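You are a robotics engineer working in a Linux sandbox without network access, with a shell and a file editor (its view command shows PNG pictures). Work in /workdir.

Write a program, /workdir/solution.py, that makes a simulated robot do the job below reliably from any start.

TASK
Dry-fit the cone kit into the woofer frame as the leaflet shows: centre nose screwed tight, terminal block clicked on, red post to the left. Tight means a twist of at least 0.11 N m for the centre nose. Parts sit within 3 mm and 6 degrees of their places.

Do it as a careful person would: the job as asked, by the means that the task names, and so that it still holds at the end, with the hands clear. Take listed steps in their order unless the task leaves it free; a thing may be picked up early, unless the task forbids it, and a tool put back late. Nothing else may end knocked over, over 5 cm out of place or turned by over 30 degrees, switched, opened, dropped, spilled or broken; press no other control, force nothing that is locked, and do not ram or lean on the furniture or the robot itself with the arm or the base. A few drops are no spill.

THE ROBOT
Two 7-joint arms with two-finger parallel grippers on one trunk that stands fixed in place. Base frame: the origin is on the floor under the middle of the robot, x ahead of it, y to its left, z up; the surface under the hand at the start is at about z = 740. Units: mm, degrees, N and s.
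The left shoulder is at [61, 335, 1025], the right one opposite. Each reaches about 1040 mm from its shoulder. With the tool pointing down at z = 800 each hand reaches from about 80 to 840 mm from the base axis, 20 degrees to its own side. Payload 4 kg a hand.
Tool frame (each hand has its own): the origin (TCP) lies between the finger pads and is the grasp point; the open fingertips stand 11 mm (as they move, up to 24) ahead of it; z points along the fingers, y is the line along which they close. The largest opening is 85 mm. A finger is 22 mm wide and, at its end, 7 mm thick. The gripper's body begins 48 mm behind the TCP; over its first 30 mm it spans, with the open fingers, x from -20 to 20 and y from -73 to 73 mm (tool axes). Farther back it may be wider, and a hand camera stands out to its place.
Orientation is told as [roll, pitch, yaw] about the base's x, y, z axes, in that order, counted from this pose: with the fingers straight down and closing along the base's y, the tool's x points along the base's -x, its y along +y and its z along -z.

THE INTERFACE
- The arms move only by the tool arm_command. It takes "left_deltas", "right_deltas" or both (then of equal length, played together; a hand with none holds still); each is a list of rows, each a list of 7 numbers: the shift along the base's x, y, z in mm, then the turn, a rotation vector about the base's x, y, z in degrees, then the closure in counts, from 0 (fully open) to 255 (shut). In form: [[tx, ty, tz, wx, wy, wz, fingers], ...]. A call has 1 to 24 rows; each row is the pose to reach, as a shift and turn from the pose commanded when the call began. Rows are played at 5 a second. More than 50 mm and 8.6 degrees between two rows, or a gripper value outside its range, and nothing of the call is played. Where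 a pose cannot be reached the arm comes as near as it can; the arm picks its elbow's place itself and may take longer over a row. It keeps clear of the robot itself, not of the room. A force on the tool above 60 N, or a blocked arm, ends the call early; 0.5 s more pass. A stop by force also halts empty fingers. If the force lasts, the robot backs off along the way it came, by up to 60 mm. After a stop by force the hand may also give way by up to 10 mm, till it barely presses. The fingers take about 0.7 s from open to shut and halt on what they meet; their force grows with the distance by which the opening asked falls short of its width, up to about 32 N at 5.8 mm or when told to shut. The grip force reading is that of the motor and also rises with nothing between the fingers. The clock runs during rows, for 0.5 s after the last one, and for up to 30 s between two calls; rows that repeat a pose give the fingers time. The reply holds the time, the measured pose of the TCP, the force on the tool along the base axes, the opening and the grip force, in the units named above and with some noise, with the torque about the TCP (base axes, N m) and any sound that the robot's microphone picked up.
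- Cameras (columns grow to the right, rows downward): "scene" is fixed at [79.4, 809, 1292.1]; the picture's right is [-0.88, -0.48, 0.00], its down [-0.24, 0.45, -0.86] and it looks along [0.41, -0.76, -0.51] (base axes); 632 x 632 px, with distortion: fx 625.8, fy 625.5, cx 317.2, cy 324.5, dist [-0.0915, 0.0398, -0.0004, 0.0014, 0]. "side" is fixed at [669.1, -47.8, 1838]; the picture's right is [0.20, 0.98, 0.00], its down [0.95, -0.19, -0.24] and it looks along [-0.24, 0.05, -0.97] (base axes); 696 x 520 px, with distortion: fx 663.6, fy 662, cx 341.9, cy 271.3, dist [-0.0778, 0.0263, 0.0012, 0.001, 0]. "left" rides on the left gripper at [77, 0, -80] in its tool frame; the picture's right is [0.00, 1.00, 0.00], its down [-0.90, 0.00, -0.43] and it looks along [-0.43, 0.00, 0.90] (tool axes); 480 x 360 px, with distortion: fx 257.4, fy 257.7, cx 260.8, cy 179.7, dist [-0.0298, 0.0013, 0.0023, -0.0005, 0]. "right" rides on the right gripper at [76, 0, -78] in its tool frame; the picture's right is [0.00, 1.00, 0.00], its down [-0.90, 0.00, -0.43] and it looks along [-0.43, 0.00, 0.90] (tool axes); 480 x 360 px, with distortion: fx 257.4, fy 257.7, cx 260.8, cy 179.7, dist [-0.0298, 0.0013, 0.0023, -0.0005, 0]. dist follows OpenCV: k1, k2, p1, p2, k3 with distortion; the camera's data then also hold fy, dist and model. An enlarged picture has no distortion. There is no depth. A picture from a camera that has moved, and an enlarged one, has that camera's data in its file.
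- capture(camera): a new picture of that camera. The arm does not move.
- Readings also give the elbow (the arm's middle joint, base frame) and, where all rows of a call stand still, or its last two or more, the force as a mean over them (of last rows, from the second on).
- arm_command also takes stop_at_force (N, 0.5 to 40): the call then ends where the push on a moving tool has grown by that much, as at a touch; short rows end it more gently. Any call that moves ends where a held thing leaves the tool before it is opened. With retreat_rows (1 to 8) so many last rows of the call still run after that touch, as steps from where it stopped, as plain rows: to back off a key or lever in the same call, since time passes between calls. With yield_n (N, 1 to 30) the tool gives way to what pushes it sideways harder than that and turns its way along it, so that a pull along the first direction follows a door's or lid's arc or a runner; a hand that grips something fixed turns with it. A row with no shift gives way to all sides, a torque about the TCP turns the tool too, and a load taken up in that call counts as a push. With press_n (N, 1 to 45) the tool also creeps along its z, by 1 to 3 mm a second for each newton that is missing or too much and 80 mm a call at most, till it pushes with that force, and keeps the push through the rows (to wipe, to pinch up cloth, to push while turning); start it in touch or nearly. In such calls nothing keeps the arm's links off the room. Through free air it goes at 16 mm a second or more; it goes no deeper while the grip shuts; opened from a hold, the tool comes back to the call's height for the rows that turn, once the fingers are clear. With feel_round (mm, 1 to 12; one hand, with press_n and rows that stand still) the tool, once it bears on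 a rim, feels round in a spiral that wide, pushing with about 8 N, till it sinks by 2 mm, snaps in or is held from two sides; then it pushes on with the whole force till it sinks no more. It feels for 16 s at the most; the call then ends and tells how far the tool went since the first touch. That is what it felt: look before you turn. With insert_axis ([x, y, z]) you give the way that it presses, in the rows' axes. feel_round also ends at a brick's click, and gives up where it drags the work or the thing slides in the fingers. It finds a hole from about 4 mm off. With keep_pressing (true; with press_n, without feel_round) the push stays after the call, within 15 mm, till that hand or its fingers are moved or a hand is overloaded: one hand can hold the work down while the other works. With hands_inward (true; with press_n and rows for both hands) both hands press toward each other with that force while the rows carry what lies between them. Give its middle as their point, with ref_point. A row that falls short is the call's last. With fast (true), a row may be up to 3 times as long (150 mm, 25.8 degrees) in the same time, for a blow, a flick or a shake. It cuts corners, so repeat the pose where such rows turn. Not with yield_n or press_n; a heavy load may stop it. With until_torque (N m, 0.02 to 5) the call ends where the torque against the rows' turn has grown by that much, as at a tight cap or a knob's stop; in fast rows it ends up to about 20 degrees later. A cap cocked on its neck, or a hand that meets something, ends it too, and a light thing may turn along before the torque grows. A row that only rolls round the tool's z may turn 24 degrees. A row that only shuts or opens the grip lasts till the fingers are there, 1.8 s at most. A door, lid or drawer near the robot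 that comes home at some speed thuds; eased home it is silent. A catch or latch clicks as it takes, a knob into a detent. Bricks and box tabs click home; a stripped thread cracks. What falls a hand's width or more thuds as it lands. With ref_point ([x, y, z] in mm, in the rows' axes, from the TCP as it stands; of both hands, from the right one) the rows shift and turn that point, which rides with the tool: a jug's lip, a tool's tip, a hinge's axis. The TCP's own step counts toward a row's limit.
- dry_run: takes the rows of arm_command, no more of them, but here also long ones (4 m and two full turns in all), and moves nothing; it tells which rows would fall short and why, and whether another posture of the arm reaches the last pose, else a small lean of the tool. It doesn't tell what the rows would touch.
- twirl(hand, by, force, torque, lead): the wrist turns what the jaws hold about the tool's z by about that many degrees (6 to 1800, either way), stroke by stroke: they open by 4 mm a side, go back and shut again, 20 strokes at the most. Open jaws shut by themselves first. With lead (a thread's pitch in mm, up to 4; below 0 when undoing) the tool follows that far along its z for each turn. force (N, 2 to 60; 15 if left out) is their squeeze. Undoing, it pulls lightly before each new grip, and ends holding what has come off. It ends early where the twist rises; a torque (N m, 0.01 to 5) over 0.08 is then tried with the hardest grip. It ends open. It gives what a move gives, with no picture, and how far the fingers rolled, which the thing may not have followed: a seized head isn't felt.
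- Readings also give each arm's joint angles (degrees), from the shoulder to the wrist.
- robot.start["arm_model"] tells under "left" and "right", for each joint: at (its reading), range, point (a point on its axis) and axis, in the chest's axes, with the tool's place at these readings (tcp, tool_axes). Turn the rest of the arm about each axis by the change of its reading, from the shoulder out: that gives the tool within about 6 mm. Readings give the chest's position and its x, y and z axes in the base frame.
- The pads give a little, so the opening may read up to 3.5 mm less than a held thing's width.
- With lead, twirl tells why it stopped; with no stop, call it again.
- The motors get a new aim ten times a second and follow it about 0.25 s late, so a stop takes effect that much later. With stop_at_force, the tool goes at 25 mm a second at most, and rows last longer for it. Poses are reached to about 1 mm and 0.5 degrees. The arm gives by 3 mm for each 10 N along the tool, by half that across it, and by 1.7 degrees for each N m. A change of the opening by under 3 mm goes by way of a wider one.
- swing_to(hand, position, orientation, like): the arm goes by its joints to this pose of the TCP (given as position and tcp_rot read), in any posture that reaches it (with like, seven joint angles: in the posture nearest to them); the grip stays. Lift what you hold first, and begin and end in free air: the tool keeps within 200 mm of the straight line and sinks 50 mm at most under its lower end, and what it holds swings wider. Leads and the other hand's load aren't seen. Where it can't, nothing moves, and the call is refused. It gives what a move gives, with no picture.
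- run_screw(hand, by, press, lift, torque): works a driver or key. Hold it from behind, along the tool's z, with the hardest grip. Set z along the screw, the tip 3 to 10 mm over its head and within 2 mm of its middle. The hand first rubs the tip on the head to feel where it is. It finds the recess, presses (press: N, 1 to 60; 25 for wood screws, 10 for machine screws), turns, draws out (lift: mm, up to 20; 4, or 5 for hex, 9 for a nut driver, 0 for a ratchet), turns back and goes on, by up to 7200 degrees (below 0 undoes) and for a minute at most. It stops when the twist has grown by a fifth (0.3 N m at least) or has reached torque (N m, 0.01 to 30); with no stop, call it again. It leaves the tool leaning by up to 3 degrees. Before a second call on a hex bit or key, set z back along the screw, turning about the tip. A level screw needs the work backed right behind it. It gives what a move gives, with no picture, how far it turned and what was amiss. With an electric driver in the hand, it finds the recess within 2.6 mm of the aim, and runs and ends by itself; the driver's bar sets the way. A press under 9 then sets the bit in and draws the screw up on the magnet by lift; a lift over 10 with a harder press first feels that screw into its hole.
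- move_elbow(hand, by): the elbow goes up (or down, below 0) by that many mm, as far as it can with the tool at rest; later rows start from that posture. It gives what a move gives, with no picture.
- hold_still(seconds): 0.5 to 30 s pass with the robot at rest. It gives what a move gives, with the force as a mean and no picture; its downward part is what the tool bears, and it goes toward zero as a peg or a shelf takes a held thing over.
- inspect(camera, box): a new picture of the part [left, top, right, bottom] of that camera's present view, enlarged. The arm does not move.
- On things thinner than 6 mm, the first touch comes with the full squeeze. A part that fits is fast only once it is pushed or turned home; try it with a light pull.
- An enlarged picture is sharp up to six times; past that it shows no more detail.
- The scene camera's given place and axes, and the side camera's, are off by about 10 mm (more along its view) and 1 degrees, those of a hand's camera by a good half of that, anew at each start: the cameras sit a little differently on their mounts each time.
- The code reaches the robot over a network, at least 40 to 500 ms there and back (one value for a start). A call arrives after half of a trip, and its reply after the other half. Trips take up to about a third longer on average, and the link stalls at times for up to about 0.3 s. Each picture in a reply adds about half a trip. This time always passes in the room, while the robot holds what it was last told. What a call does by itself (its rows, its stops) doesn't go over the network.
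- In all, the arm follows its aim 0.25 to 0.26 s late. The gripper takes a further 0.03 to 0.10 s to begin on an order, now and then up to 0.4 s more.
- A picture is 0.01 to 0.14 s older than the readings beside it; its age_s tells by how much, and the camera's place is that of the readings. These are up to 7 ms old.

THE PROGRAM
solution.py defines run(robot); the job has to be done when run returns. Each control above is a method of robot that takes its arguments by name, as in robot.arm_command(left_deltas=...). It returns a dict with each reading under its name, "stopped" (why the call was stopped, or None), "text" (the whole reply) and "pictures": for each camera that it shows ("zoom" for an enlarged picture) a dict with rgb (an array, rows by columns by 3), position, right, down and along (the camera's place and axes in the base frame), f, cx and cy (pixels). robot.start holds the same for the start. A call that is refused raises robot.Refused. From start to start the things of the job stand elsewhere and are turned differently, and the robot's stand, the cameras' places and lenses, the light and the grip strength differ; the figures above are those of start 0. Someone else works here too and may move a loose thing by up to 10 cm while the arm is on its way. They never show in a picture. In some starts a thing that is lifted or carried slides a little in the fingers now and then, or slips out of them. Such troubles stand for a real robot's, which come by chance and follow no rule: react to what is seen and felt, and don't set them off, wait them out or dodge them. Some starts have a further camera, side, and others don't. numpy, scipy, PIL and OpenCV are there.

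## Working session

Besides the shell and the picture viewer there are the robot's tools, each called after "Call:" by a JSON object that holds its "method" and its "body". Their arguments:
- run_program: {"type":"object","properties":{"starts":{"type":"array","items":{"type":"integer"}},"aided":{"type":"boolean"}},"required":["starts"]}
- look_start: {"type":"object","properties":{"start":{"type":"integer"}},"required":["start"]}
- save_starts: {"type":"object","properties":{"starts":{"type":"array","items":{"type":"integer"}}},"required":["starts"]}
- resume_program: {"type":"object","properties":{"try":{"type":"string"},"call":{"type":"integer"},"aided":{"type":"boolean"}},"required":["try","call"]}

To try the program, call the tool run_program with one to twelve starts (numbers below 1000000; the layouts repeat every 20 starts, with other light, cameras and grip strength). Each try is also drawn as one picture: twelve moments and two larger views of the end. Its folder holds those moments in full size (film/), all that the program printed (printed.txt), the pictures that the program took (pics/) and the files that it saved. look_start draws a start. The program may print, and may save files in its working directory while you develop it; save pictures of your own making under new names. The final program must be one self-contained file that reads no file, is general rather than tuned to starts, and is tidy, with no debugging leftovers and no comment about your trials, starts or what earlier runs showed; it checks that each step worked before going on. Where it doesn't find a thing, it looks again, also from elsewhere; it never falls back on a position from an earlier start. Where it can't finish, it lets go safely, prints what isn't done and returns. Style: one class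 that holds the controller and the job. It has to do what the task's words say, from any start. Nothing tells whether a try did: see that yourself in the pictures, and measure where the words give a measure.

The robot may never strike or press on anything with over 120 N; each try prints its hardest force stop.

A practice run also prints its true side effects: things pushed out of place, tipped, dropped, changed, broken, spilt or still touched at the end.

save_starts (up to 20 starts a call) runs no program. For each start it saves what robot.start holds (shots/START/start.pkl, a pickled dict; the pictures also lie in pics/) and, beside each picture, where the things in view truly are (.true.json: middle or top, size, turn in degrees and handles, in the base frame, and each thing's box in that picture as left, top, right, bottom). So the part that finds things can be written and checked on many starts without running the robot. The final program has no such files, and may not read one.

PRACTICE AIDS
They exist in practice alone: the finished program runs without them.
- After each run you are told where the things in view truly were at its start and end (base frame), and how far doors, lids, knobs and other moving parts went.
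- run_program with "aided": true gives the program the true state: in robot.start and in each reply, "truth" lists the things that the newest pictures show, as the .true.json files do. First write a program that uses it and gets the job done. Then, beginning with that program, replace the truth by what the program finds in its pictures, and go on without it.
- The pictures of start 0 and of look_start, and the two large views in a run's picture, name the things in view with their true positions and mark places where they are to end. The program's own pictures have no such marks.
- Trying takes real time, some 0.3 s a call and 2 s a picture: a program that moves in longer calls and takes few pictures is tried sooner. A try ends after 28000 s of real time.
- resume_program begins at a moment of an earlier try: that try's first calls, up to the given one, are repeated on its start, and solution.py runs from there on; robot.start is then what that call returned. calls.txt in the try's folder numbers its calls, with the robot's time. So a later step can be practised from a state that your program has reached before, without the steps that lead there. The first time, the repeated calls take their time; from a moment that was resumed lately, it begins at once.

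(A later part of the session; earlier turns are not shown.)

```bash
cd /workdir && sed -n 1,430p src/p3.py
```

```text
# ---------------------------------------------------------------- the hand's shape

SIDE = {"left": 1, "right": -1}
OTHER = {"left": "right", "right": "left"}
WRIST_BEHIND_TCP = 309.5
WRIST_NEAREST, WRIST_FARTHEST = 245.0, 722.0      # from the shoulder
FINGER_HALF_WIDTH = 11.0


def tip_reach(opening):
    """How far the fingertips stand ahead of the TCP."""
    return np.interp(opening, [0, 9, 18, 35, 52, 70, 85], [24.0, 24.4, 24.2, 23.2, 20.6, 16.2, 11.0])


def hand_boxes(opening):
    """The hand in tool axes, as boxes with rounded edges: low corner, high corner and radius."""
    inner, tip, half = opening / 2, tip_reach(opening), FINGER_HALF_WIDTH
    knuckle = max(inner + 31, 55)
    return [((-half, inner, tip - 40), (half, inner + 8, tip), 0),
            ((-half, -inner - 8, tip - 40), (half, -inner, tip), 0),
            ((-18, -inner - 24, -50), (18, inner + 24, tip - 36), 0),
            ((-20, -knuckle, -90), (20, knuckle, -48), 0),
            ((0, 0, -400), (0, 0, -118), 47),
            ((82, 0, -90), (82, 0, -90), 22),
            ((40, -46, -175), (72, 46, -140), 0),
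            ((-62, -20, -135), (-40, 20, -90), 0)]


def clearance(tool, boxes, obstacles):
    """The least distance between boxes that ride on the tool and the obstacles' points."""
    points = apply(np.linalg.inv(tool), obstacles)
    return min(norm(points - np.clip(points, low, high)).min() - radius for low, high, radius in boxes)


def lowest(tool, boxes):
    """The height of the lowest point of boxes that ride on the tool."""
    return tool[2, 3] + min(np.minimum(tool[2, :3] * low, tool[2, :3] * high).sum() - radius
                            for low, high, radius in boxes)


def leaflet_body():
    """Points on the leaning board and on the two open ends of its stand."""
    sheet = cuboid((0, -LEAFLET_HALF_WIDTH, 0), (LEAFLET_SLOPE[0], LEAFLET_HALF_WIDTH, 0), 9.0)
    sheet[:, 2] = sheet[:, 0] * LEAFLET_SLOPE[2] / LEAFLET_SLOPE[0]
    ends = sheet[abs(sheet[:, 1]) == LEAFLET_HALF_WIDTH]
    return np.vstack([sheet, *(ends * [1, 1, share] for share in np.arange(0, 1, 0.1))])


def coordinates(tool, near):
    """A tool pose as x, y, z, yaw, pitch and roll, with the yaw wound to within half a turn of near."""
    roll, pitch, yaw = Rotation.from_matrix(tool[:3, :3] @ TOOL_DOWN).as_euler("xyz", degrees=True)
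    return np.array([*tool[:3, 3], near + wrapped(yaw - near), pitch, roll])


def tool_at(point):
    return tool_pose(point[:3], *point[3:])


def grip_pose(part, yaw, pitch=0.0, roll=0.0):
    """The tool pose, in the part's axes, that grips it at its origin; leaning, the tips keep off the table."""
    tool = tool_pose([0, 0, part.tips], yaw, pitch, roll) @ pose_of([0, 0, -tip_reach(part.width)])
    fingers = hand_boxes(part.width + part.spare)[:2]
    return shifted(tool, max(0, part.tips - 2 - lowest(tool, fingers)) * UP)


def grips_for(part):
    """Ways to grip a part, in its own axes, each with a cost that is zero for the plain ones."""
    if part.closing is None:
        return [(grip_pose(part, yaw), 0) for yaw in range(0, 360, 15)]
    spots = [(np.eye(4), 0)]
    if part is ARC:
        spots += [(pose_of(ARC_MIDDLE * (heading(angle) - [1, 0, 0]), angle), 6 + abs(angle) / 6)
                  for angle in (-24.0, -12.0, 12.0, 24.0)]
    return [(spot @ grip_pose(part, part.closing + flip, pitch, roll), cost + 16 * bool(pitch) + 17 * bool(roll))
            for spot, cost in spots for flip in (90, -90)
            for pitch, roll in ((0, 0), (-20, 0), (20, 0), (0, -10), (0, 10))]


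def thing(part, pose, quality=1.0):
    return SimpleNamespace(part=part, pose=pose, quality=quality)


def body_of(item):
    return apply(item.pose, item.part.body)


# ---------------------------------------------------------------- the robot and its job

THREAD_PITCH, THREAD_TURNS = 1.0, 5.9
NOSE_TORQUE, NOSE_TORQUE_ENOUGH = 0.18, 0.13      # N m
SELF_SEATING = (COIL, SPIDER, WOOFER, TREBLE)     # once over the centre post, they drop into their seats


class WooferJob:
    """The controller and the job. A RuntimeError means that the job cannot go on."""

    def __init__(self, robot):
        start = robot.start
        self.robot, self.state = robot, start
        self.aim = {hand: self.reading(hand) for hand in SIDE}
        self.opening = {hand: 85.0 for hand in SIDE}
        self.mount = {hand: np.zeros(6) for hand in SIDE}
        self.balance = {hand: np.ones(3) for hand in SIDE}
        self.camera_seat = {hand: np.linalg.inv(self.tool(hand)) @ self.view_of(hand, start["pictures"][hand]).given
                            for hand in SIDE}
        self.shoulder = {hand: np.add(start["chest position"], start["arm_model"][hand]["point"][1]) for hand in SIDE}
        self.hand = None            # the hand at work; the other one is parked
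        self.load = None            # the part in its fingers, in tool axes
        self.loose = []             # the parts still to be fitted, in the base frame
        self.fitted = []            # the parts in place, in the frame's axes
        self.frame = {}             # the frame's pose as each hand's own readings give it
        self.fixtures = np.zeros((0, 3))
        self.table = None           # the corners of an area that is surely table
        self.bad_grips = []         # hands and tool poses that did not get their part
        self.sounds = ""
        np.set_printoptions(suppress=True, linewidth=200)  #D

    # ------------------------------------------------------------ moving

    def reading(self, hand):
        """The measured tool pose. Its yaw counts whole turns of the wrist, as the last joint tells them."""
        position = np.array(self.state[hand + "_position"], float)
        roll, pitch, yaw = self.state[hand + "_tcp_rot"]
        forearm = apply(tool_pose(position, yaw, pitch, roll), [0, 0, -WRIST_BEHIND_TCP]) - self.state[hand + "_elbow"]
        last_joint = self.state[hand + "_joint angles"][6]
        wound = np.degrees(np.arctan2(forearm[1], forearm[0])) + SIDE[hand] * (180 - last_joint)
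        return np.array([*position, wound + wrapped(yaw - wound), pitch, roll])

    def tool(self, hand):
        return tool_at(self.reading(hand))

    def easy_yaw(self, hand, position):
        """The yaw at which the wrist is in the middle of its range; it turns 155 degrees either way."""
        away = position - self.shoulder[hand]
        return np.degrees(np.arctan2(away[1], away[0])) + SIDE[hand] * 174

    def within_reach(self, hand, tool):
        """The tool pose, leaning about its TCP as far as the arm's reach makes necessary."""
        axis = np.cross(tool[:3, 3] - self.shoulder[hand], UP)
        lean = cv2.Rodrigues(np.radians(0.25) * axis / norm(axis))[0]
        tool = tool.copy()
        for _ in range(140):
            reach = norm(tool[:3, 3] - WRIST_BEHIND_TCP * tool[:3, 2] - self.shoulder[hand])
            if WRIST_NEAREST <= reach <= WRIST_FARTHEST:
                break
            tool[:3, :3] = (lean if reach > WRIST_FARTHEST else lean.T) @ tool[:3, :3]
        return tool

    def lean_for(self, hand, tool):
        return tilt_of(np.linalg.inv(tool) @ self.within_reach(hand, tool))

    def merit(self, hand, tool, boxes, obstacles, wish=None):
        """How good a tool pose is: its room up to 20 mm, less the lean and the turn that it takes."""
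        leaning, easy = self.within_reach(hand, tool), self.easy_yaw(hand, tool[:3, 3])
        sideways, lean = np.degrees(norm((leaning - tool)[:3, 1:3].T))
        yaw = coordinates(tool, easy)[3]
        turn = abs(yaw - (self.aim[hand][3] if wish is None else wish))
        room = clearance(leaning, boxes, obstacles)
        return (min(room, 20) + 3 * min(room - 4, 0) - 0.01 * turn - 0.3 * lean - 2 * sideways
                - 100 * (abs(yaw - easy) > 156))

    def accept(self, reply):
        self.state = reply
        self.sounds += str(reply.get("heard") or "")

    def play(self, hand, path, **options):
        """Sends one call's rows and follows the commanded pose. True if nothing stopped the call."""
        start = self.aim[hand]
        closure = np.interp(self.opening[hand], [0, 9, 18.3, 35, 52.3, 85], [255, 230, 200, 150, 100, 0])
        turns = [Rotation.from_matrix(tool_at(point)[:3, :3] @ tool_at(start)[:3, :3].T) for point in path]
        rows = [[*(point - start)[:3], *turn.as_rotvec(degrees=True), closure] for point, turn in zip(path, turns)]
        self.accept(self.robot.arm_command(**{hand + "_deltas": np.array(rows).tolist()}, **options))
        now, way, text = self.reading(hand), path[-1] - start, self.state["text"]
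        if "row's line" in text and norm(way[:3]) > 1:
            self.aim[hand] = start + way * ((now - start)[:3] @ way[:3]) / (way[:3] @ way[:3])
        elif self.state["stopped"] or "commanded pose" in text:
            self.aim[hand] = now
            if not options or 'left the tool' in text: print('   STOP', hand, self.state['t'], now.round(1), self.state[hand + '_width'], self.state['stopped'], self.state.get('heard'))  #D
        elif "press_n" in options:
            self.aim[hand] = now - np.append(0.3 * self.state[hand + "_contact_force"][2] * UP, np.zeros(3))
        else:
            at_rest = len(path) > 1 and np.array_equal(path[-1], path[-2])
            self.aim[hand] = path[-1] + at_rest * np.where(abs(now - path[-1]) > 2.5, 1.0, 0.25) * (now - path[-1])
            if at_rest and abs(now - path[-1]).max() > 3.5: print('   OFF', hand, self.state['t'], (now - path[-1]).round(1), self.state[hand + '_joint angles'])  #D
        self.ext = getattr(self, 'ext', [0, 0]); self.ext = [min(self.ext[0], self.state['right_elbow'][1]), max(self.ext[1], abs(self.state[hand + '_joint angles'][6]))]  #D
        return not self.state["stopped"]

    def raise_elbow(self, hand):
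        """Brings the elbow back up where it has swung out to the side, toward a wall for example."""
        axis = apply(self.tool(hand), [0, 0, -WRIST_BEHIND_TCP]) - self.shoulder[hand]
        axis /= norm(axis)
        upper_arm = self.state[hand + "_elbow"] - self.shoulder[hand]
        spoke = upper_arm - axis * (upper_arm @ axis)
        highest = norm(spoke) * norm(axis[:2])
        if spoke[2] < min(0.85 * highest, highest - 12):
            e = np.array(self.state[hand + '_elbow'])  #D
            self.accept(self.robot.move_elbow(hand=hand, by=highest - spoke[2] - 3))
            print('   ELBOW', hand, self.state['t'], e, round(highest - spoke[2]), self.state[hand + '_elbow'], (self.reading(hand) - self.aim[hand]).round(1), self.state['stopped'])  #D

    def move(self, hand, goal, step=38.0, rest=1, **options):
        """Goes straight to goal, a tool pose or its coordinates. True if nothing stopped it."""
        start = self.aim[hand]
        goal = coordinates(goal, start[3]) if goal.ndim == 2 else goal
        distance = norm((goal - start)[:3])
        length = max(distance / step, abs(goal - start)[3:].sum() / 7.8)
        calls = int(max(length / 19, distance / 340)) + 1
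        count = int(length / calls) + 1
        speeds = np.ones(count) if options or length < 1 else np.array([0.4, *np.ones(count - 1), 0.45, 0.15])
        for call in range(calls):
            if norm((goal - start)[:2]) > 60:
                self.raise_elbow(hand)
            shares = (call + np.cumsum(speeds) / speeds.sum()) / calls
            points = [start + share * (goal - start) for share in shares]
            path = [coordinates(self.within_reach(hand, tool_at(point)), point[3]) for point in points]
            if not self.play(hand, path + path[-1:] * rest * (call == calls - 1), **options):
                return False
        return True

    def settle(self, hand, tool):
        """Goes to a tool pose close by, and again while the arm stands off to the side."""
        for _ in range(3):
            if not self.move(hand, tool, step=10) or norm((self.tool(hand) - tool)[:2, 3]) < 0.7:
                break

    def rise(self, hand, by, **options):
        return self.move(hand, shifted(tool_at(self.aim[hand]), by * UP), **options)

    def set_fingers(self, hand, opening):
        self.opening[hand] = opening
        self.play(hand, [self.aim[hand]])

    def obstacles(self, hand, but=None):
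        on_frame = np.vstack([FRAME_BODY, *map(body_of, self.fitted)])
        return np.vstack([self.fixtures, apply(self.frame[hand], on_frame),
                          *(body_of(item) for item in self.loose if item is not but)])

    def outline_of_hand(self, hand):
        boxes = hand_boxes(max(self.opening[hand], self.state[hand + "_width"]))
        if self.load:
            boxes.append((body_of(self.load).min(0), body_of(self.load).max(0), 0))
        return boxes

    def carrying_height(self, hand, tool):
        """The TCP's height at which the hand, turned like tool, passes over the frame and all on it."""
        top = max([POST_Z, *(body_of(item)[:, 2].max() for item in self.fitted)])
        return self.frame[hand][2, 3] + top + 22 + tool[2, 3] - lowest(tool, self.outline_of_hand(hand))

    def travel(self, hand, tool, rest=2):
        """Goes up, across and down to a tool pose, by the first way that keeps clear of all that is known.

        Below the carrying height it feels its way down. True if it got there.
        """
        goal = coordinates(tool, self.easy_yaw(hand, tool[:3, 3]))
        boxes, obstacles = self.outline_of_hand(hand), self.obstacles(hand)
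        floor = max(self.carrying_height(hand, end) for end in (tool, self.tool(hand)))
        best, way = -np.inf, None
        for higher, nearer in ((0, 0), (0, 70), (60, 0), (60, 70), (0, 150), (60, 150), (190, 70)):
            first, last = (np.array([*end[:2], max(end[2], floor + higher), *end[3:]]) for end in (self.aim[hand], goal))
            detour = [np.array([max(min(end[0], 400), end[0] - nearer), *end[1:]]) for end in (first, last)]
            stops = [first, *detour, last]
            points = np.vstack([np.linspace(a, b, 24 if norm(b - a) else 1) for a, b in zip(stops, stops[1:])])
            room = np.array([clearance(tool_at(point), boxes, obstacles) for point in points])
            if room.min() > best:
                best, way = room.min(), stops
            if room.min() >= min(16, room[0] - 1, room[-1] - 1):
                break
        if best < 16 or higher or nearer: print('   way', higher, nearer, round(best))  #D
        for stop, before in zip(way, [self.aim[hand], *way]):
            if norm(stop - before) > 0.01 and not self.move(hand, stop, rest=rest * (norm(stop - goal) < 0.01)):
                return False
        return way[-1][2] == goal[2] or self.move(hand, goal, step=6, rest=rest, stop_at_force=6)

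    def park(self, hand):
        self.opening[hand] = 85.0
        aside = np.clip(self.frame[hand][1, 3] + SIDE[hand] * 400, -420, 420)
        self.travel(hand, tool_pose([400, aside, 1010], SIDE[hand] * 90), rest=0)

    def take_turn(self, hand):
        """Lets this hand work, with the other one out of the way."""
        if self.hand != hand:
            self.park(OTHER[hand])
            self.hand = hand

    def hand_for(self, position):
        """The hand that reaches this place and the frame with less lean, or else with less ado."""
        def effort(hand):
            away = (self.frame[hand][:3, 3] - self.shoulder[hand]) * [1, 1, 0]
            far_side = self.frame[hand][:3, 3] + ARC_MIDDLE * away / norm(away) + 105 * UP
            misses = sum(each == hand and norm((tool[:3, 3] - position)[:2]) < 40 for each, tool in self.bad_grips)
            return (1000 * self.lean_for(hand, tool_pose(position + 30 * UP)) - SIDE[hand] * position[1]
                    + 300 * self.lean_for(hand, tool_pose(far_side)) + 200 * (hand != self.hand) + 900 * (misses // 2))

        return min(SIDE, key=effort)

    # ------------------------------------------------------------ looking

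    def view_of(self, hand, picture):
        return make_view(picture, self.mount[hand], self.balance[hand])

    def zoom(self, hand, box):
        self.zooms = getattr(self, 'zooms', -1) + 1  #D
        reply = self.robot.inspect(camera=hand, box=[int(round(side)) for side in box])
        self.last_truth = reply.get('truth', [])  #D
        return reply["pictures"]["zoom"]

    def photo(self, hand, points, margin):
        """A view from the hand's camera, enlarged to show the points and so many mm round them."""
        whole = self.view_of(hand, self.robot.start["pictures"][hand])
        whole.pose = nudged(self.tool(hand) @ self.camera_seat[hand], self.mount[hand])
        size = np.array(whole.image.shape[1::-1], float)
        pixels = project(whole, points[:, None] + margin * heading(np.arange(0, 360, 30.0))).reshape(-1, 2)
        low, high = pixels.min(0), pixels.max(0)
        half = size * np.clip(((high - low) / size).max(), 1 / 5, 1) / 2
        spot = np.clip((low + high) / 2, half, size - half)
        return self.view_of(hand, self.zoom(hand, [*(spot - half), *(spot + half)]))

    def look_at(self, hand, point, radius, distance, ahead, aside=0.0, pitch=0.0, yaw=None):
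        """Takes the camera to where point lies that far off, so many degrees ahead and aside, for a view."""
        sight = np.array([-np.tan(np.radians(ahead)), np.tan(np.radians(aside)), 1.0])
        offset = distance * sight / norm(sight) + CAMERA_IN_TOOL
        yaw = self.aim[hand][3] if yaw is None else yaw
        self.opening[hand], obstacles = 85.0, self.obstacles(hand)
        tools = [tool_pose(point, yaw + turn, pitch) @ pose_of(-offset) for turn in np.arange(-180, 180, 15)]
        self.travel(hand, max(tools, key=lambda tool: self.merit(hand, tool, hand_boxes(85), obstacles, yaw)))
        return self.photo(hand, point[None], radius)

    def shade(self, hand, behind_load=False):
        """A test for points that the fingers, and if asked their load, hide from the camera."""
        tool, width = self.tool(hand), self.state[hand + "_width"]
        to_tool = np.linalg.inv(tool)

        def hidden(view, points):
            shares = np.linspace(0, 0.8, 60)[:, None, None]
            x, y, z = np.moveaxis(apply(to_tool, points + shares * (view.pose[:3, 3] - points)), -1, 0)
            back = tip_reach(width) - z
            covered = ((abs(x) < 12.5 + 8 * (back > 36)) & (back > -1.5) & (abs(y) < width / 2 + 10 + 0.6 * back)
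                       & (abs(y) > (width / 2 - 1) * (back < 45))).any(0)
            return covered | behind(view, points, apply(tool, body_of(self.load))) if behind_load else covered

        return hidden

    def survey(self):
        """Views of the whole table: each hand looks from its own side and from the middle."""
        views = {}
        for hand in SIDE:
            self.opening[hand] = 85.0
            self.rise(hand, max(0, 1000 - self.aim[hand][2]), rest=0)
            self.move(hand, np.array([500, SIDE[hand] * 310, 1110, SIDE[hand] * 90, 0, 0]), rest=2)
        for hand in SIDE:
            pictures = []
            for aside in (310, 30):
                self.move(hand, np.array([500, SIDE[hand] * aside, 1110, SIDE[hand] * 90, 0, 0]), rest=2)
                pictures += [self.zoom(hand, box) for box in ((0, 0, 330, 250), (150, 0, 480, 250))]
            if hand == "left":
                self.move(hand, np.array([400, 400, 1050, 90, 0, 0]), rest=0)
            table = [plan_view(view, np.array([500, view.pose[1, 3], TABLE_Z]), 130, 6)
                     for view in (self.view_of(hand, picture) for picture in pictures)]
            self.balance[hand] *= TABLE_RGB / np.median(np.vstack([colours[seen] for colours, _, seen in table]), 0)
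            views[hand] = [self.view_of(hand, picture) for picture in pictures]
        self.hand = "right"
        return views

    def calibrate_hand(self, hand):
        """Finds how the hand's camera is mounted, from views of the empty frame. True if they agree."""
        self.take_turn(hand)
        views, sightings, middle = [], [], self.frame[hand][:3, 3]
        for yaw, distance, ahead, aside, pitch in ((70, 260, 14, -20, 0), (60, 210, 14, 20, 22), (150, 260, 14, 20, 0),
                                                   (210, 210, 14, -18, -10), (125, 165, 18, 0, 0)):
            view = self.look_at(hand, middle + RIM_Z * UP, 115, distance, ahead, aside, pitch, SIDE[hand] * yaw)
            pose, quality = find_frame(view, middle, 36, EMPTY_FRAME, np.arange(0.86, 1.15, 0.04))
            self.qs = getattr(self, 'qs', []) + [round(float(quality), 2)]  #D
            if quality > 0.3:
                views.append(view)
                sightings.append(pose)
        if len(views) < 4:
            return False
        mount, frame, error = calibrate(views, sightings)
        print('MOUNT', hand, mount.round(2).tolist(), 'FRAME', frame[:3, 3].round(2).tolist(), round(yaw_of(frame), 2), round(error, 3), self.qs[-5:])  #D
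        if error < 0.6:
            self.mount[hand], self.frame[hand] = mount, frame
        return error < 0.6

    def missing(self, part):
        known = sum(item.part.name == part.name for item in self.loose + self.fitted)
        return sum(step.name == part.name for step in STEPS) - known

    def note_parts(self, views, kinds):
        """Adds parts of these kinds that rest on the table to the loose ones, the best matches first."""
        frame = self.frame[self.hand][:3, 3]
        found = [thing(part, pose, quality * part.trust) for part in kinds for view in views
                 for pose, quality in find_parts(view, part, frame[2]) if quality > 0.45]
        for item in sorted(found, key=lambda item: (item.part.name == NOSE.name, -item.quality)):
            spot, points = item.pose[:3, 3], body_of(item)[::4, None, :2]
            taken = any(norm(other.pose[:3, 3] - spot) < 12 or norm(points - body_of(other)[:, :2]).min() < 1.5
                        for other in self.loose)
            if self.missing(item.part) and not taken and norm(spot - frame) > 55 and abs(spot[1] - frame[1]) < 530:
                self.loose.append(item)

    def get_bearings(self):
        """Finds the frame and the leaflet, calibrates both cameras and lists the parts."""
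        for _ in range(3):
            views = self.survey()
            both = views["left"] + views["right"]
            frame, quality = max((find_frame(view, np.array([500, 0, TABLE_Z]), 240, EMPTY_FRAME, (0.96, 1.0, 1.04))
                                  for view in both), key=lambda fit: fit[1])
            frame[2, 3] = TABLE_Z
            self.frame = {hand: frame for hand in SIDE}
            leaflet = find_leaflet(both, frame)
            if leaflet is not None:
                self.fixtures = apply(leaflet, leaflet_body())
            if quality > 0.35 and all(self.calibrate_hand(hand) for hand in ("right", "left")):
                break
        else:
            raise RuntimeError("the frame was not found")
        for hand in SIDE:
            for view in views[hand]:
                view.pose = nudged(view.given, self.mount[hand])
        self.note_parts(both, KIT.values())
        self.table = cv2.convexHull(np.float32(self.obstacles(self.hand)[len(self.fixtures):, :2]))
        print('LOOSE', self.state['t'], [(i.part.name[:6], *i.pose[:2, 3].round().astype(int).tolist(), round(float(i.quality), 2)) for i in self.loose], leaflet is not None and leaflet[:2, 3].round())  #D

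    def frame_model(self):
        return shape([FRAME.edges], covers=[body_of(item) for item in self.fitted if item.pose[2, 3] > WOOFER.seat])

    def update_frame(self, hand, pose):
        change = pose[:3, 3] - self.frame[hand][:3, 3]
        self.frame = {each: pose_of(self.frame[each][:3, 3] + change, yaw_of(pose)) for each in SIDE}
```

```bash
cd /workdir && sed -n 431,860p src/p3.py
```

```text
    def see_frame(self, hand, turn=0):
        """Measures the frame anew with the empty hand, looking round for it if it has moved. Gives the view.

        The tab is kept to a side of the picture, where it shows best.
        """
        yaw = self.aim[hand][3] + turn
        yaw += wrapped(2 * (yaw_of(self.frame[hand]) + 90 - yaw)) / 2
        for attempt in range(4):
            if attempt:
                middle = self.frame[hand][:3, 3]
                view = self.look_at(hand, middle + RIM_Z * UP, 220, 320, 15, yaw=yaw + 90 * (attempt - 1))
                pose, quality = find_frame(view, middle, 130, self.frame_model(), yaws=range(-42, 43, 6))
                print('   wide frame', pose[:3, 3].round(1), yaw_of(pose).round(1), quality, self.picno('wide'))  #D
                if quality > 0.4:
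                    self.update_frame(hand, pose)
            view = self.look_at(hand, self.frame[hand][:3, 3] + RIM_Z * UP, 112, 230, 15, yaw=yaw)
            fits = [fit_model(view, self.frame_model(), self.frame[hand] @ pose_of([0, 0, 0], twist),
                              [4, 4, 0, 0, 0, 3], hidden=self.shade(hand)) for twist in (0, -4, 4, -9, 9)]
            pose, quality = max(fits, key=lambda fit: fit[1] - 0.02 * abs(yaw_of(fit[0]) - yaw_of(self.frame[hand])))
            self.dbg = f'frame q{quality:.2f} {(pose[:2, 3] - self.frame[hand][:2, 3]).round(1)} {yaw_of(pose):.1f}'  #D
            if quality > 0.45:
                self.update_frame(hand, pose)
                return view
            print('   ', self.dbg, self.picno('noframe'))  #D
        raise RuntimeError("the frame was lost from sight")

    def measure_frame(self, hand):
        """Sees where the frame stands under the load. False if it is not about where it was."""
        view = self.photo(hand, apply(self.frame[hand], [RIM_Z * UP]), 110)
        pose, quality = best_fit(view, self.frame_model(), round_about(self.frame[hand], 2), [1.5, 1.5, 0, 0, 0, 0.3],
                                 (2, 1, 0.6), self.shade(hand, behind_load=True))
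        print(f'   frame q{quality:.2f}', (pose[:2, 3] - self.frame[hand][:2, 3]).round(1), round(yaw_of(pose) - yaw_of(self.frame[hand]), 1), 'yaw', round(self.aim[hand][3]), self.picno('frame'))  #D
        if quality > 0.38:
            self.update_frame(hand, pose)
        return quality > 0.38

    def sits_in(self, view, item):
        """Whether a view of the frame shows the part in its place."""
        part, start = item.part, self.frame[self.hand] @ item.pose
        pose, quality = best_fit(view, part.fitted_model, round_about(start, 2),
                                 [2, 2, 0, 0, 0, 0 if part.closing is None else 2], (2, 1, 0.6), self.shade(self.hand))
        o = np.linalg.inv(start) @ pose; print(f'   check {part.name[:6]} q{quality:.2f}', o[:2, 3].round(1), round(yaw_of(o), 1), has_colour(view, part, pose), self.dbg, self.picno('check'))  #D
        return quality > 0.4 and norm((pose - start)[:2, 3]) < 3.5 and has_colour(view, part, pose)

    def astray(self, items):
        """Those of the fitted parts that are not seen in their places, from one side or the other."""
        for turn in (0, 180):
            if items:
                view = self.see_frame(self.hand, turn)
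                items = [item for item in items if not self.sits_in(view, item)]
        return items

    def note_perched(self, part):
        """Adds a part to the loose ones if it has come to rest on the frame, in or over its place."""
        view, frame = self.see_frame(self.hand), self.frame[self.hand]
        starts = [nudged(frame @ shifted(place, rise * UP), np.array([0, 0, 0, *tilt[:2], 0]))
                  for place in self.places_for(part) for rise in np.arange(0, part.entry - place[2, 3] + 6, 6)
                  for tilt in (np.zeros(3), *(12 * heading(np.arange(0, 360, 90.0))))]
        pose, quality = best_fit(view, part.model, starts, [4, 4, 4, 8, 8, 0 if part.closing is None else 6],
                                 (5, 3, 1.5, 0.8, 0.6), self.shade(self.hand))
        print(f'   perched q{quality:.2f}', (np.linalg.inv(self.frame[self.hand]) @ pose)[:3, 3].round(1), tilt_of(pose).round(1), self.picno('perched'))  #D
        if quality > 0.55 and has_colour(view, part, pose):
            self.loose.append(thing(part, pose, quality))

    def search(self, part, spots):
        """Looks for a part, standing or fallen: round the spots where it has been, on the frame and all over."""
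        kinds = [part, *(each for each in FALLEN if each.name == part.name)]
        for side in (-120, 120, 0):
            for spot in spots:
                if self.missing(part):
                    point = np.array([*spot[:2], self.frame[self.hand][2, 3]])
                    hand = self.hand_for(point)
                    self.take_turn(hand)
                    yaw = self.easy_yaw(hand, point) + SIDE[hand] * side
                    self.note_parts([self.look_at(hand, point, 170, 340, 13, yaw=yaw)], kinds)
                    print('   search', part.name, spot.round(), [(i.pose[:2, 3].round(), round(yaw_of(i.pose)), [k is i.part for k in kinds].index(True), round(float(i.quality), 2)) for i in self.loose if i.part.name == part.name], self.picno('search'))  #D
            if self.missing(part) and side != -120:
                views = self.survey()
                self.loose = []
                self.note_parts(views["left"] + views["right"], [*KIT.values(), *kinds[1:]])
                print('   search all', part.name, [(i.pose[:2, 3].round(), [k is i.part for k in kinds].index(True), round(float(i.quality), 2)) for i in self.loose if i.part.name == part.name], self.picno('search'))  #D
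            if self.missing(part) and spots:
                self.note_perched(part)

    # ------------------------------------------------------------ picking up and putting down

    def holding(self, hand):
        return (abs(self.state[hand + "_width"] - self.load.part.width) < 3.6 and self.state[hand + "_grip_force"] > 8
                and "left the tool" not in (self.state["stopped"] or ""))

    def best_grip(self, hand, item):
        """The grip, in the part's axes, with most room among those not yet tried in vain; and its merit."""
        boxes, obstacles = hand_boxes(item.part.width + item.part.spare), self.obstacles(hand, item)
        obstacles = obstacles[norm((obstacles - item.pose[:3, 3])[:, :2]) < 330]
        rated = []
        for grip, cost in grips_for(item.part):
            tool = item.pose @ grip
            cost += 12 * sum(norm((tool - bad)[:3, 3]) < 8 and tool[:3, 0] @ bad[:3, 0] > 0.8 for _, bad in self.bad_grips)
            rated.append((grip, self.merit(hand, tool, boxes, np.vstack([obstacles, np.zeros(3)])) - cost))
        return max(rated, key=lambda pair: pair[1])

    def is_perched(self, item):
        return item.pose[2, 3] > self.frame[self.hand][2, 3] + 5

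    def pick(self, hand, item):
        """Grips a part and makes it the load. False if it is not where it was thought to be, or not caught."""
        part, (grip, _) = item.part, self.best_grip(hand, item)
        self.opening[hand], over = part.width + part.spare, part.height - part.tips
        room = clearance(item.pose @ grip, hand_boxes(self.opening[hand]), self.obstacles(hand, item))  #D
        self.bad_grips.append((hand, item.pose @ grip))
        if not self.travel(hand, shifted(item.pose @ grip, (over + 12) * UP)):
            print('   no way', self.reading(hand).round(1), self.state['stopped'])  #D
            return False
        view, perched = self.photo(hand, body_of(item), 20), self.is_perched(item)
        spread = [8, 8, 2 * perched, 3 * perched, 3 * perched, 0 if part.closing is None else 8]
        pose, quality = best_fit(view, part.model, round_about(item.pose, 4), spread, hidden=self.shade(hand))
        print(part.name, hand, 't', self.state['t'], 'at', self.aim[hand].round(), 'grip', coordinates(grip, 0).round(), 'room', round(room), f'look q{quality:.2f}', (pose[:2, 3] - item.pose[:2, 3]).round(1), self.picno('look'))  #D
        if quality < 0.45:
            return False
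        self.move(hand, shifted(pose @ grip, (over + 4) * UP), step=10, rest=0)
        self.move(hand, pose @ grip, step=5, stop_at_force=4)
        if norm(self.reading(hand)[:3] - (pose @ grip)[:3, 3]) > 3:
            print('   blocked', self.reading(hand).round(1), (pose @ grip)[:3, 3].round(1), self.state['stopped'])  #D
            return False
        self.grip(hand, part, pose)
        if not self.holding(hand) or not (perched or self.measure_load(hand)):
            print('   not held', self.state[hand + '_width'], self.state[hand + '_grip_force'])  #D
            return False
        self.bad_grips.pop()
        return True

    def grip(self, hand, part, pose):
        """Shuts the fingers on a part at that pose, which centres it and squares it up, and makes it the load."""
        self.set_fingers(hand, part.width - part.squeeze)
        held, tips = np.linalg.inv(self.tool(hand)) @ pose, tip_reach(part.width) * UP
        held = pose_of(tips, roll=np.degrees(np.arcsin(held[1, 2])) * np.sign(held[2, 2])) @ shifted(held, -tips)
        aside = held[1, 3] + (np.sign(held[1, 0]) - held[1, 0]) * ARC_MIDDLE * (part is ARC)
        self.load = thing(part, shifted(held, [0, -aside, 0]))

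    def measure_load(self, hand):
        """Sees where the part lies between the fingers. False if it is not seen at its depth and lean."""
        part, tool = self.load.part, self.tool(hand)
        view, turn = self.photo(hand, apply(tool, body_of(self.load)), 8), 0 if part.closing is None else 3
        starts = [tool @ pose_of([shift, 0, 0], yaw) for shift in (0, -2, 2, -4, 4, -6, 6) for yaw in {0, -turn, turn}]
        pose, quality = best_fit(view, placed(part.model, self.load.pose), starts, [2, 2, 0, 0, 0, turn], (2, 1, 0.6),
                                 self.shade(hand))
        print('   hand', self.state[hand + '_width'], f'q{quality:.2f}', (np.linalg.inv(tool) @ pose)[:2, 3].round(1), yaw_of(np.linalg.inv(tool) @ pose).round(1), self.true_load(hand, pose @ self.load.pose), self.picno('hand'))  #D
        if quality > 0.45:
            self.load.pose = np.linalg.inv(tool) @ pose @ self.load.pose
        return quality > 0.45

    def true_load(self, hand, pose):  #D
        b = apply(pose, self.load.part.body); c = apply(pose, (self.load.part.body.min(0) + self.load.part.body.max(0)) / 2)  #D
        ts = [t for t in self.last_truth if t['name'] == self.load.part.name and norm(t['centre'] - c) < 40]  #D
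        return [f"true {(self.tool(hand)[:3, :3].T @ (t['centre'] - c)).round(0)} tilt {t['tilt']}" for t in ts[:1]]  #D

    def let_go(self, hand):
        """Opens the fingers by as much as there is room for and draws them up."""
        if self.load:
            part, self.load = self.load.part, None
            self.set_fingers(hand, part.width + min(part.spare, 8))
        self.rise(hand, max(0, self.carrying_height(hand, self.tool(hand)) - self.aim[hand][2]), step=25, rest=0)

    def free_spot(self, hand, grips):
        """A pose on the table where the load has room, and so has the hand in each of these grips."""
        part, obstacles = self.load.part, self.obstacles(hand)
        corners, table_z = self.table[:, 0], self.frame[hand][2, 3]
        spots = [spot for spot in cuboid((*corners.min(0), table_z), (*corners.max(0), table_z), 25)
                 if cv2.pointPolygonTest(self.table, spot[:2].tolist(), True) > min(part.radius, 45)]

        def appeal(spot):
            both_reach = all(self.lean_for(each, tool_pose(spot + 30 * UP)) < 0.1 for each in SIDE)
            room = min(norm((obstacles - spot)[:, :2]).min() - part.radius, 90)
            stretch = max(norm((spot - self.shoulder[hand])[:2]) - 580, 0)
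            return room + 30 * both_reach - 0.05 * norm((spot - self.aim[hand][:3])[:2]) - 0.3 * stretch

        def merit(pose):
            away = (pose[:3, 3] - self.shoulder[hand])[:2]
            sideways = abs(pose[:2, 1] @ away) / norm(away)
            return (min(self.merit(hand, pose @ grip, hand_boxes(part.width + part.spare), obstacles)
                        - 10 * self.lean_for(hand, pose @ grip) for grip in grips)
                    + 0.3 * appeal(pose[:3, 3]) + 25 * sideways * (len(grips) > 1))

        poses = [pose_of(spot, yaw) for spot in sorted(spots, key=appeal)[-12:] for yaw in range(0, 360, 30)]
        return max(poses, key=merit)

    def touch_down(self, hand, tool):
        """Lowers the load onto the table, with the tool at about that pose, and opens. True if it got there."""
        self.move(hand, shifted(tool, -6 * UP), step=2.5, stop_at_force=2.5)
        print('   down', self.state['t'], (self.reading(hand) - coordinates(tool, self.aim[hand][3])).round(1), self.state[hand + '_joint angles'], self.state[hand + '_width'], (self.state['stopped'] or '')[:60])  #D
        landed = self.holding(hand) and self.reading(hand)[2] < tool[2, 3] + 5
        part, self.load = self.load.part, None
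        self.set_fingers(hand, part.width + part.spare)
        return landed

    def set_down(self, hand):
        """Puts the load on a free spot of the table. A part that had fallen over is tipped back up there.

        For that the fingers grip it anew, leaning toward its top, and swing over.
        """
        part, grips = self.load.part, [np.linalg.inv(self.load.pose)]
        if part.righted is not None:
            regrip = grip_pose(part, 180, -35) if grips[0][0, 0] > 0 else grip_pose(part, 0, tilt_of(part.righted) - 35)
            grips += [regrip, part.righted @ regrip]
        spot = self.free_spot(hand, grips)
        tools = [spot @ grip for grip in grips]
        print('   set down', spot[:3, 3].round(), yaw_of(spot).round(), [coordinates(g, 0).round() for g in grips], self.state['t'])  #D
        landed = self.travel(hand, shifted(tools[0], 15 * UP), rest=0) and self.touch_down(hand, tools[0])
        if landed and part.righted is not None:
            self.move(hand, shifted(tools[1], 5 * UP), step=5, rest=0)
            self.move(hand, tools[1], step=2.5, stop_at_force=4)
            self.grip(hand, part, spot)
            if self.holding(hand) and self.rise(hand, 35, step=15, rest=0):
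                self.move(hand, shifted(tools[2], 22 * UP))
                self.touch_down(hand, tools[2])
        self.let_go(hand)

    # ------------------------------------------------------------ fitting

    def places_for(self, part):
        """The poses, in the frame's axes, that are still free for this part."""
        if part is ARC:
            slots = [pose_of(ARC_MIDDLE * heading(angle) + ARC.seat * UP, angle) for angle in (0.0, 90.0, 180.0, 270.0)]
            return [slot for slot in slots if not any(np.allclose(slot, item.pose) for item in self.fitted)]
        if part is BLOCK:
            return [pose_of([-PIN_RADIUS, 0, BLOCK.seat])]
        return [pose_of([0, 0, NOSE_TIGHT_Z if part is NOSE else part.seat])]

    def tool_for(self, hand, place, height):
        """The tool pose that holds the load over its place, with its foot that high above the table."""
        return shifted(self.frame[hand] @ place, (height - place[2, 3]) * UP) @ np.linalg.inv(self.load.pose)

    def foot_height(self, hand):
        return (self.tool(hand) @ self.load.pose)[2, 3] - self.frame[hand][2, 3]

    def best_place(self, hand):
        """The place that the hand brings its load to most easily; None if it can't, holding it as it does."""
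        part, obstacles = self.load.part, np.vstack([self.fixtures, np.zeros(3)])
        turns = range(0, 360, 15) if part.closing is None else [0]
        places = [place @ pose_of([0, 0, 0], turn) for place in self.places_for(part) for turn in turns]
        tools = [self.tool_for(hand, place, part.entry) for place in places]
        merits = [self.merit(hand, tool, self.outline_of_hand(hand), obstacles) - 20 * self.lean_for(hand, tool)
                  for tool in tools]
        best = int(np.argmax(merits))
        return places[best] if merits[best] > -10 and self.load.pose[2, 2] < -np.cos(np.radians(7)) else None

    def find_way_in(self, hand, place):
        """Starts the load into its place. Where it meets an edge it is lifted and tried at the likeliest other spot.

        The block is pressed at each try, until it clicks. True if the load has gone in.
        """
        part, self.sounds = self.load.part, ""
        spots = np.stack(np.meshgrid(*[np.arange(-3.5, 3.6, 0.25)] * 2, [0.0]), -1)[:, :, 0]
        belief = np.exp(-0.5 * (norm(spots) / 1.3) ** 2)
        for _ in range(12):
            chance = gaussian_filter(belief, 2.6 * part.play, mode="constant")
            goal = place @ pose_of(spots[np.unravel_index(chance.argmax(), chance.shape)])
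            self.settle(hand, self.tool_for(hand, goal, part.entry + 2.5))
            self.move(hand, self.tool_for(hand, goal, max(part.inside - 2, part.seat - 3)), step=1.2, stop_at_force=2)
            print('   probe', (np.linalg.inv(place) @ goal)[:2, 3].round(1), self.load_offset(hand, place), self.state[hand + '_width'], self.sounds)  #D
            if part is BLOCK and self.holding(hand):
                self.play(hand, [self.aim[hand]] * 6, press_n=10)
                print('   press', round(self.foot_height(hand), 1), self.sounds)  #D
            if not self.holding(hand):
                return False
            if self.foot_height(hand) < part.inside or part is BLOCK and "snap" in self.sounds:
                return part is not BLOCK or "snap" in self.sounds
            tried = np.linalg.inv(self.frame[hand] @ place) @ self.tool(hand) @ self.load.pose
            belief[norm((spots - tried[:3, 3])[..., :2]) < part.play] *= 0.15
        return False

    def slide_home(self, hand, place):
        """Lowers a round part along the centre post. True if it rests at the height of its seat."""
        part = self.load.part
        start = min(part.seat + 7, part.inside - 1)
        for attempt in range(4):
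            if self.foot_height(hand) > start + 3:
                self.move(hand, self.tool_for(hand, place, start), step=5, rest=0, stop_at_force=4)
            if self.holding(hand):
                self.settle(hand, self.tool_for(hand, place, start))
                self.move(hand, self.tool_for(hand, place, part.seat - 4), step=1.5, stop_at_force=2.5 + 1.5 * attempt)
            print('   lower', self.load_offset(hand, place), self.state[hand + '_width'], self.sounds)  #D
            if not self.holding(hand) or self.foot_height(hand) < part.seat + 1.8:
                break
        return self.holding(hand) and self.foot_height(hand) < part.seat + 2.8

    def load_offset(self, hand, place):  #D
        o = np.linalg.inv(self.frame[hand] @ place) @ self.tool(hand) @ self.load.pose  #D
        return [*o[:2, 3].round(1).tolist(), round(float(yaw_of(o)), 1), round(float(self.foot_height(hand)), 1)]  #D

    def twirl(self, hand, by):
        """Turns the nose on its thread. Gives how far the fingers rolled."""
        self.accept(self.robot.twirl(hand=hand, by=by, force=20, torque=0.14, lead=np.sign(by) * THREAD_PITCH))
        self.aim[hand], self.opening[hand] = self.reading(hand), self.state[hand + "_width"]
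        print('   twirl', self.state['t'], self.state['fingers rolled'], self.aim[hand].round(1), round(self.foot_height(hand), 1), self.state['stopped'])  #D
        return abs(self.state["fingers rolled"])

    def screw_tight(self, hand):
        """Turns the nose down its thread and tightens it. False if it jammed at the start and was undone."""
        def on_axis(yaw):
            foot = max(NOSE.seat - THREAD_PITCH * rolled / 360, NOSE_TIGHT_Z)
            return np.array([*apply(self.frame[hand], (foot + NOSE.tips + tip_reach(NOSE.width)) * UP), yaw, 0, 0])

        rolled = 0.0
        if abs(self.load.pose[0, 3]) > 1.5:
            self.set_fingers(hand, NOSE.width + 8)
            self.move(hand, on_axis(self.aim[hand][3]), step=5)
        for _ in range(8):
            rolled += self.twirl(hand, 720)
            if self.state["stopped"] and rolled > 0.8 * THREAD_TURNS * 360:
                break
            self.move(hand, on_axis(self.aim[hand][3]))
        easy = self.easy_yaw(hand, self.aim[hand][:3])
        self.move(hand, on_axis(easy + np.clip(self.aim[hand][3] - easy, -110, 140)))
        if rolled < 0.8 * THREAD_TURNS * 360:
            self.twirl(hand, -min(rolled + 180, 1800))
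            self.set_fingers(hand, NOSE.width - NOSE.squeeze)
            return False
        self.set_fingers(hand, 0)
        self.play(hand, [self.aim[hand]] * 4, press_n=8)
        for _ in range(3):
            before = self.aim[hand][3]  #D
            self.play(hand, [self.aim[hand] - [0, 0, 0, 0.5 * min(row, 18), 0, 0] for row in range(1, 25)],
                      until_torque=NOSE_TORQUE)
            print('   tighten', round(self.aim[hand][3] - before, 1), self.state[hand + '_moment'], self.state[hand + '_width'], round(self.foot_height(hand), 1), (self.state['stopped'] or '')[:70], self.sounds)  #D
            if "torque grew" in (self.state["stopped"] or "") or self.state[hand + "_moment"][2] > NOSE_TORQUE_ENOUGH:
                return True
        self.let_go(hand)
        raise RuntimeError("the centre nose does not get tight")

    def insert(self, hand, place):
        """Carries the load over its place and fits it. False if it is lost, has slid or won't go in."""
        part = self.load.part
        return (self.travel(hand, self.tool_for(hand, place, part.entry + 14)) and self.holding(hand)
                and self.measure_load(hand) and self.measure_frame(hand)
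                and self.move(hand, self.tool_for(hand, place, part.entry + 2.5), step=4, rest=0, stop_at_force=3)
                and self.find_way_in(hand, place)
                and (part.closing is not None or self.slide_home(hand, place))
                and (part is not NOSE or self.screw_tight(hand)))

    def withdraw(self, hand):
        """Draws the load up and clear of the frame. False if it is stuck there or no longer held."""
        by = POST_Z + 14 - self.foot_height(hand) if self.holding(hand) else 0
        return (by < 3 or self.rise(hand, by, step=4, rest=0, stop_at_force=7)) and self.holding(hand)

    def choose(self, part):
        """Of the loose parts of this kind, the one that is easiest to pick up."""
        def ease(item):
            hand = self.hand_for(item.pose[:3, 3])
            return min(self.best_grip(hand, item)[1], 15) + 3 * (hand == self.hand) + 100 * self.is_perched(item)

        items = [item for item in self.loose if item.part.name == part.name]
        if not items:
            raise RuntimeError(f"the {part.name} was not found")
        return max(items, key=ease)

    def fit_part(self, part, spots=()):
        """One step of the leaflet, begun anew when the part has been moved, has slipped or won't go in."""
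        for _ in range(10):
            self.search(part, spots)
            item = self.choose(part)
            hand = self.hand_for(item.pose[:3, 3])
            self.take_turn(hand)
            picked, spots = self.pick(hand, item), [item.pose[:3, 3]]
            self.loose = [other for other in self.loose if other is not item]
            place = self.best_place(hand) if picked and item.part is part and not self.is_perched(item) else None
            done = place is not None and self.insert(hand, place)
            on_frame = place is not None or self.is_perched(item)
            if picked and not done and (not on_frame or self.withdraw(hand)):
                self.set_down(hand)
                spots = [self.reading(hand)[:3], *spots]
                if place is not None:
                    self.see_frame(hand)
                self.truths(part.name, 'MOVED')  #D
                continue
            stuck = picked and not done and self.holding(hand)
            self.let_go(hand)
            spots.append(self.reading(hand)[:3])
            if place is not None and (done or part in SELF_SEATING or stuck and part is BLOCK):
                self.fitted.append(thing(part, place))
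                seated = not self.astray(self.fitted[-1:])
                self.truths(part.name, (done, seated))  #D
                if seated:
                    return
                self.fitted.pop()
            else: self.truths(part.name, 'MISSED')  #D
        raise RuntimeError(f"the {part.name} could not be fitted")

    def picno(self, tag=''):  #D
        h = self.hand  #D
        self.log = getattr(self, 'log', []) + [dict(tag=tag, n=self.zooms, hand=h, tool=self.tool(h), width=self.state[h + '_width'], mount=self.mount[h], balance=self.balance[h], frame=self.frame[h], load=self.load and (self.load.part.name, self.load.pose), fitted=[(i.part.name, i.pose) for i in self.fitted])]  #D
        __import__('pickle').dump(self.log, open('log.pkl', 'wb'))  #D
        return '#%d' % self.zooms  #D

    def truths(self, name, tag):  #D
        good = tag == (True, True)  #D
        r = self.state if good or 'truth' not in self.robot.start else self.robot.capture(camera='scene')  #D
        f = self.frame[self.hand][:2, 3]  #D
        print('   =>', tag if isinstance(tag, str) else tuple(map(bool, tag)), self.state['t'], [(t['name'][:6], *map(int, t['centre']), int(t['yaw']), t['tilt']) for t in r.get('truth', []) if t['name'] == name and (not good or norm(t['centre'][:2] - f) < 110)], np.round(self.ext))  #D

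    def run(self):
        try:
            self.get_bearings()
            for part in STEPS:
                self.fit_part(part)
            for item in self.astray([item for item in self.fitted if item.part in (ARC, BLOCK)]):
                self.fitted = [other for other in self.fitted if other is not item]
                self.fit_part(item.part, [self.frame[self.hand][:3, 3]])
            print("The woofer is dry-fitted.")
        except (RuntimeError, self.robot.Refused) as trouble:
            left = [part.name for part in STEPS]
            for item in self.fitted:
                left.remove(item.part.name)
            print(f"Stopped: {trouble}. Not done: {', '.join(left)}.")
        if self.load and self.withdraw(self.hand):
            self.set_down(self.hand)
        if self.frame:
            self.let_go(self.hand)
            self.park(self.hand)


def run(robot):
    WooferJob(robot).run()
```

```bash
cd /workdir && cat lg.py; cat ab.sh; cat src/x_drop.py; ls runs
```

```text
"""offline access to logged pictures: from lg import *"""
import json,glob,pickle,sys
exec(open('/workdir/src/p1.py').read()); exec(open('/workdir/src/p2.py').read()); exec(open('/workdir/src/p3.py').read())
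np.set_printoptions(suppress=True,linewidth=200,precision=2)
def zooms(run): return sorted(glob.glob(f'/workdir/runs/{run}/pics/*_zoom.png'),key=lambda f:int(f.split('/')[-1].split('_')[0]))
def zpic(run,n):
    f=zooms(run)[n]; d=json.load(open(f[:-4]+'.json')); d['rgb']=cv2.imread(f)[...,::-1].copy(); return d
def log(run): return pickle.load(open(f'/workdir/runs/{run}/log.pkl','rb'))
def lview(run,e,n=None): return make_view(zpic(run,e['n'] if n is None else n),e['mount'],e['balance'])
def job(e):
    j=WooferJob.__new__(WooferJob); h=e['hand']; j.hand=h
    j.tool=lambda hand:e['tool']; j.state={h+'_width':e['width']}; j.frame={'left':e['frame'],'right':e['frame']}
    j.load=e["load"] and thing(KIT[e["load"][0]],e["load"][1])
    j.fitted=[thing(KIT[a],b) for a,b in e["fitted"]]
    return j
def draw(view,model,pose,k=1.3,reach=.6,hidden=None,txt=''):
    im=cv2.resize(np.clip(view.image,0,255).astype(np.uint8)[...,::-1],None,fx=k,fy=k,interpolation=cv2.INTER_CUBIC).copy()
    m=match_edges(view,model,pose,reach,hidden) if model is not None else None
    if m is not None:
        u=project(view,apply(pose,m.points)); g=abs(((u-m.pixels)*m.normals).sum(1))
        for p,ok in zip(u,m.found&(g<max(.8,.35*m.scale))):
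            cv2.circle(im,tuple(np.round(((p+.5)*k-.5)*16).astype(int)),14,(0,255,0) if ok else (0,0,255),-1,shift=4)
    cv2.putText(im,txt,(3,14),0,.5,(255,255,0),1)
    return im
def crop(im,view,point,half,k=1.3,out=400):
    c=project(view,point)*k; r=int(half*pixels_per_mm(view,point)*k)
    return cv2.resize(cv2.getRectSubPix(im,(2*r,2*r),tuple(map(float,c))),(out,out),interpolation=cv2.INTER_CUBIC)
def sheet(T,cols,out='/workdir/pics/m1.png'):
    h=max(t.shape[0] for t in T); w=max(t.shape[1] for t in T)
    T=[cv2.copyMakeBorder(t,0,h-t.shape[0],0,w-t.shape[1],0) for t in T]
    while len(T)%cols: T.append(np.zeros_like(T[0]))
    cv2.imwrite(out,np.vstack([np.hstack(T[i:i+cols]) for i in range(0,len(T),cols)]))
#!/bin/bash
# ab.sh run-prefix : prints the unusual lines
for d in runs/$1*; do echo "== $d"; grep -E "STOP|OFF|SLID|MISSED|MOVED|False|search|set down|perched|blocked|no way|not held|wide|Stopped|Traceback|Error|tighten" $d/printed.txt | cut -c1-${2:-170}; done


class DropTest(WooferJob):
    def tell(self, name, tag):
        r = self.robot.capture(camera='side' if 'side' in self.robot.start['pictures'] else 'scene')
        print('##', tag, self.state['t'], [(t['name'][:6], *map(int, t['centre']), int(t['yaw']), t['tilt']) for t in r.get('truth', []) if t['name'] == name])

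    def tumble(self, part, rng):
        self.search(part, [])
        item = self.choose(part)
        hand = self.hand_for(item.pose[:3, 3])
        self.take_turn(hand)
        ok = self.pick(hand, item)
        self.loose = [o for o in self.loose if o is not item]
        if not ok:
            self.let_go(hand)
            return item.pose[:3, 3]
        grip = np.linalg.inv(self.load.pose)
        lean = pose_of([0, 0, 0], pitch=0)
        spot = self.free_spot(hand, [grip])
        tool = spot @ grip
        self.travel(hand, shifted(tool, 90 * UP))
        c = self.aim[hand].copy(); c[4] = rng.uniform(40, 60); c[5] = rng.uniform(-25, 25) * (rng.random() < 0.4); c[2] -= rng.uniform(0, 40)
        self.move(hand, c)
        self.load = None
        self.set_fingers(hand, 70)
        self.play(hand, [self.aim[hand]] * 5)
        self.let_go(hand)
        return spot[:3, 3]

    def recover(self, part, spots):
        for _ in range(5):
            self.search(part, spots)
            item = self.choose(part)
            if item.part is part:
                return
            hand = self.hand_for(item.pose[:3, 3])
            self.take_turn(hand)
            picked, spots = self.pick(hand, item), [item.pose[:3, 3]]
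            self.loose = [o for o in self.loose if o is not item]
            if picked:
                self.set_down(hand)
                spots = [self.reading(hand)[:3], *spots]
            else:
                self.let_go(hand)
            self.tell(part.name, 'turned')

    def run(self):
        rng = np.random.default_rng(int(abs(self.robot.start['left_position'][0] * 10 + self.robot.start['right_position'][1] * 7)))
        self.get_bearings()
        for part in PLAN:
            try:
                spot = self.tumble(part, rng)
                self.tell(part.name, 'dropped')
                self.recover(part, [spot])
                self.tell(part.name, 'END')
            except RuntimeError as e:
                print('## FAILED', e)


PLAN = [BLOCK, COIL, BLOCK, NOSE, BLOCK, TREBLE]


def run(robot):
    DropTest(robot).run()
002_start0
003_start0
004_start0
005_start0
006_start0
007_start0
008_start0
009_start0
010_start0
011_start0
012_start0
013_start0
014_start0
014_start1
014_start2
014_start3
014_start4
014_start5
014_start6
014_start7
014_start8
014_start9
015_start0
015_start1
015_start2
015_start3
015_start4
015_start5
015_start6
015_start7
016_start10
016_start11
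016_start12
016_start13
016_start4
016_start6
016_start8
016_start9
017_start0
017_start1
017_start10
017_start13
017_start2
017_start4
017_start6
017_start9
018_start21
018_start26
018_start29
018_start3
018_start30
018_start33
018_start5
018_start7
```

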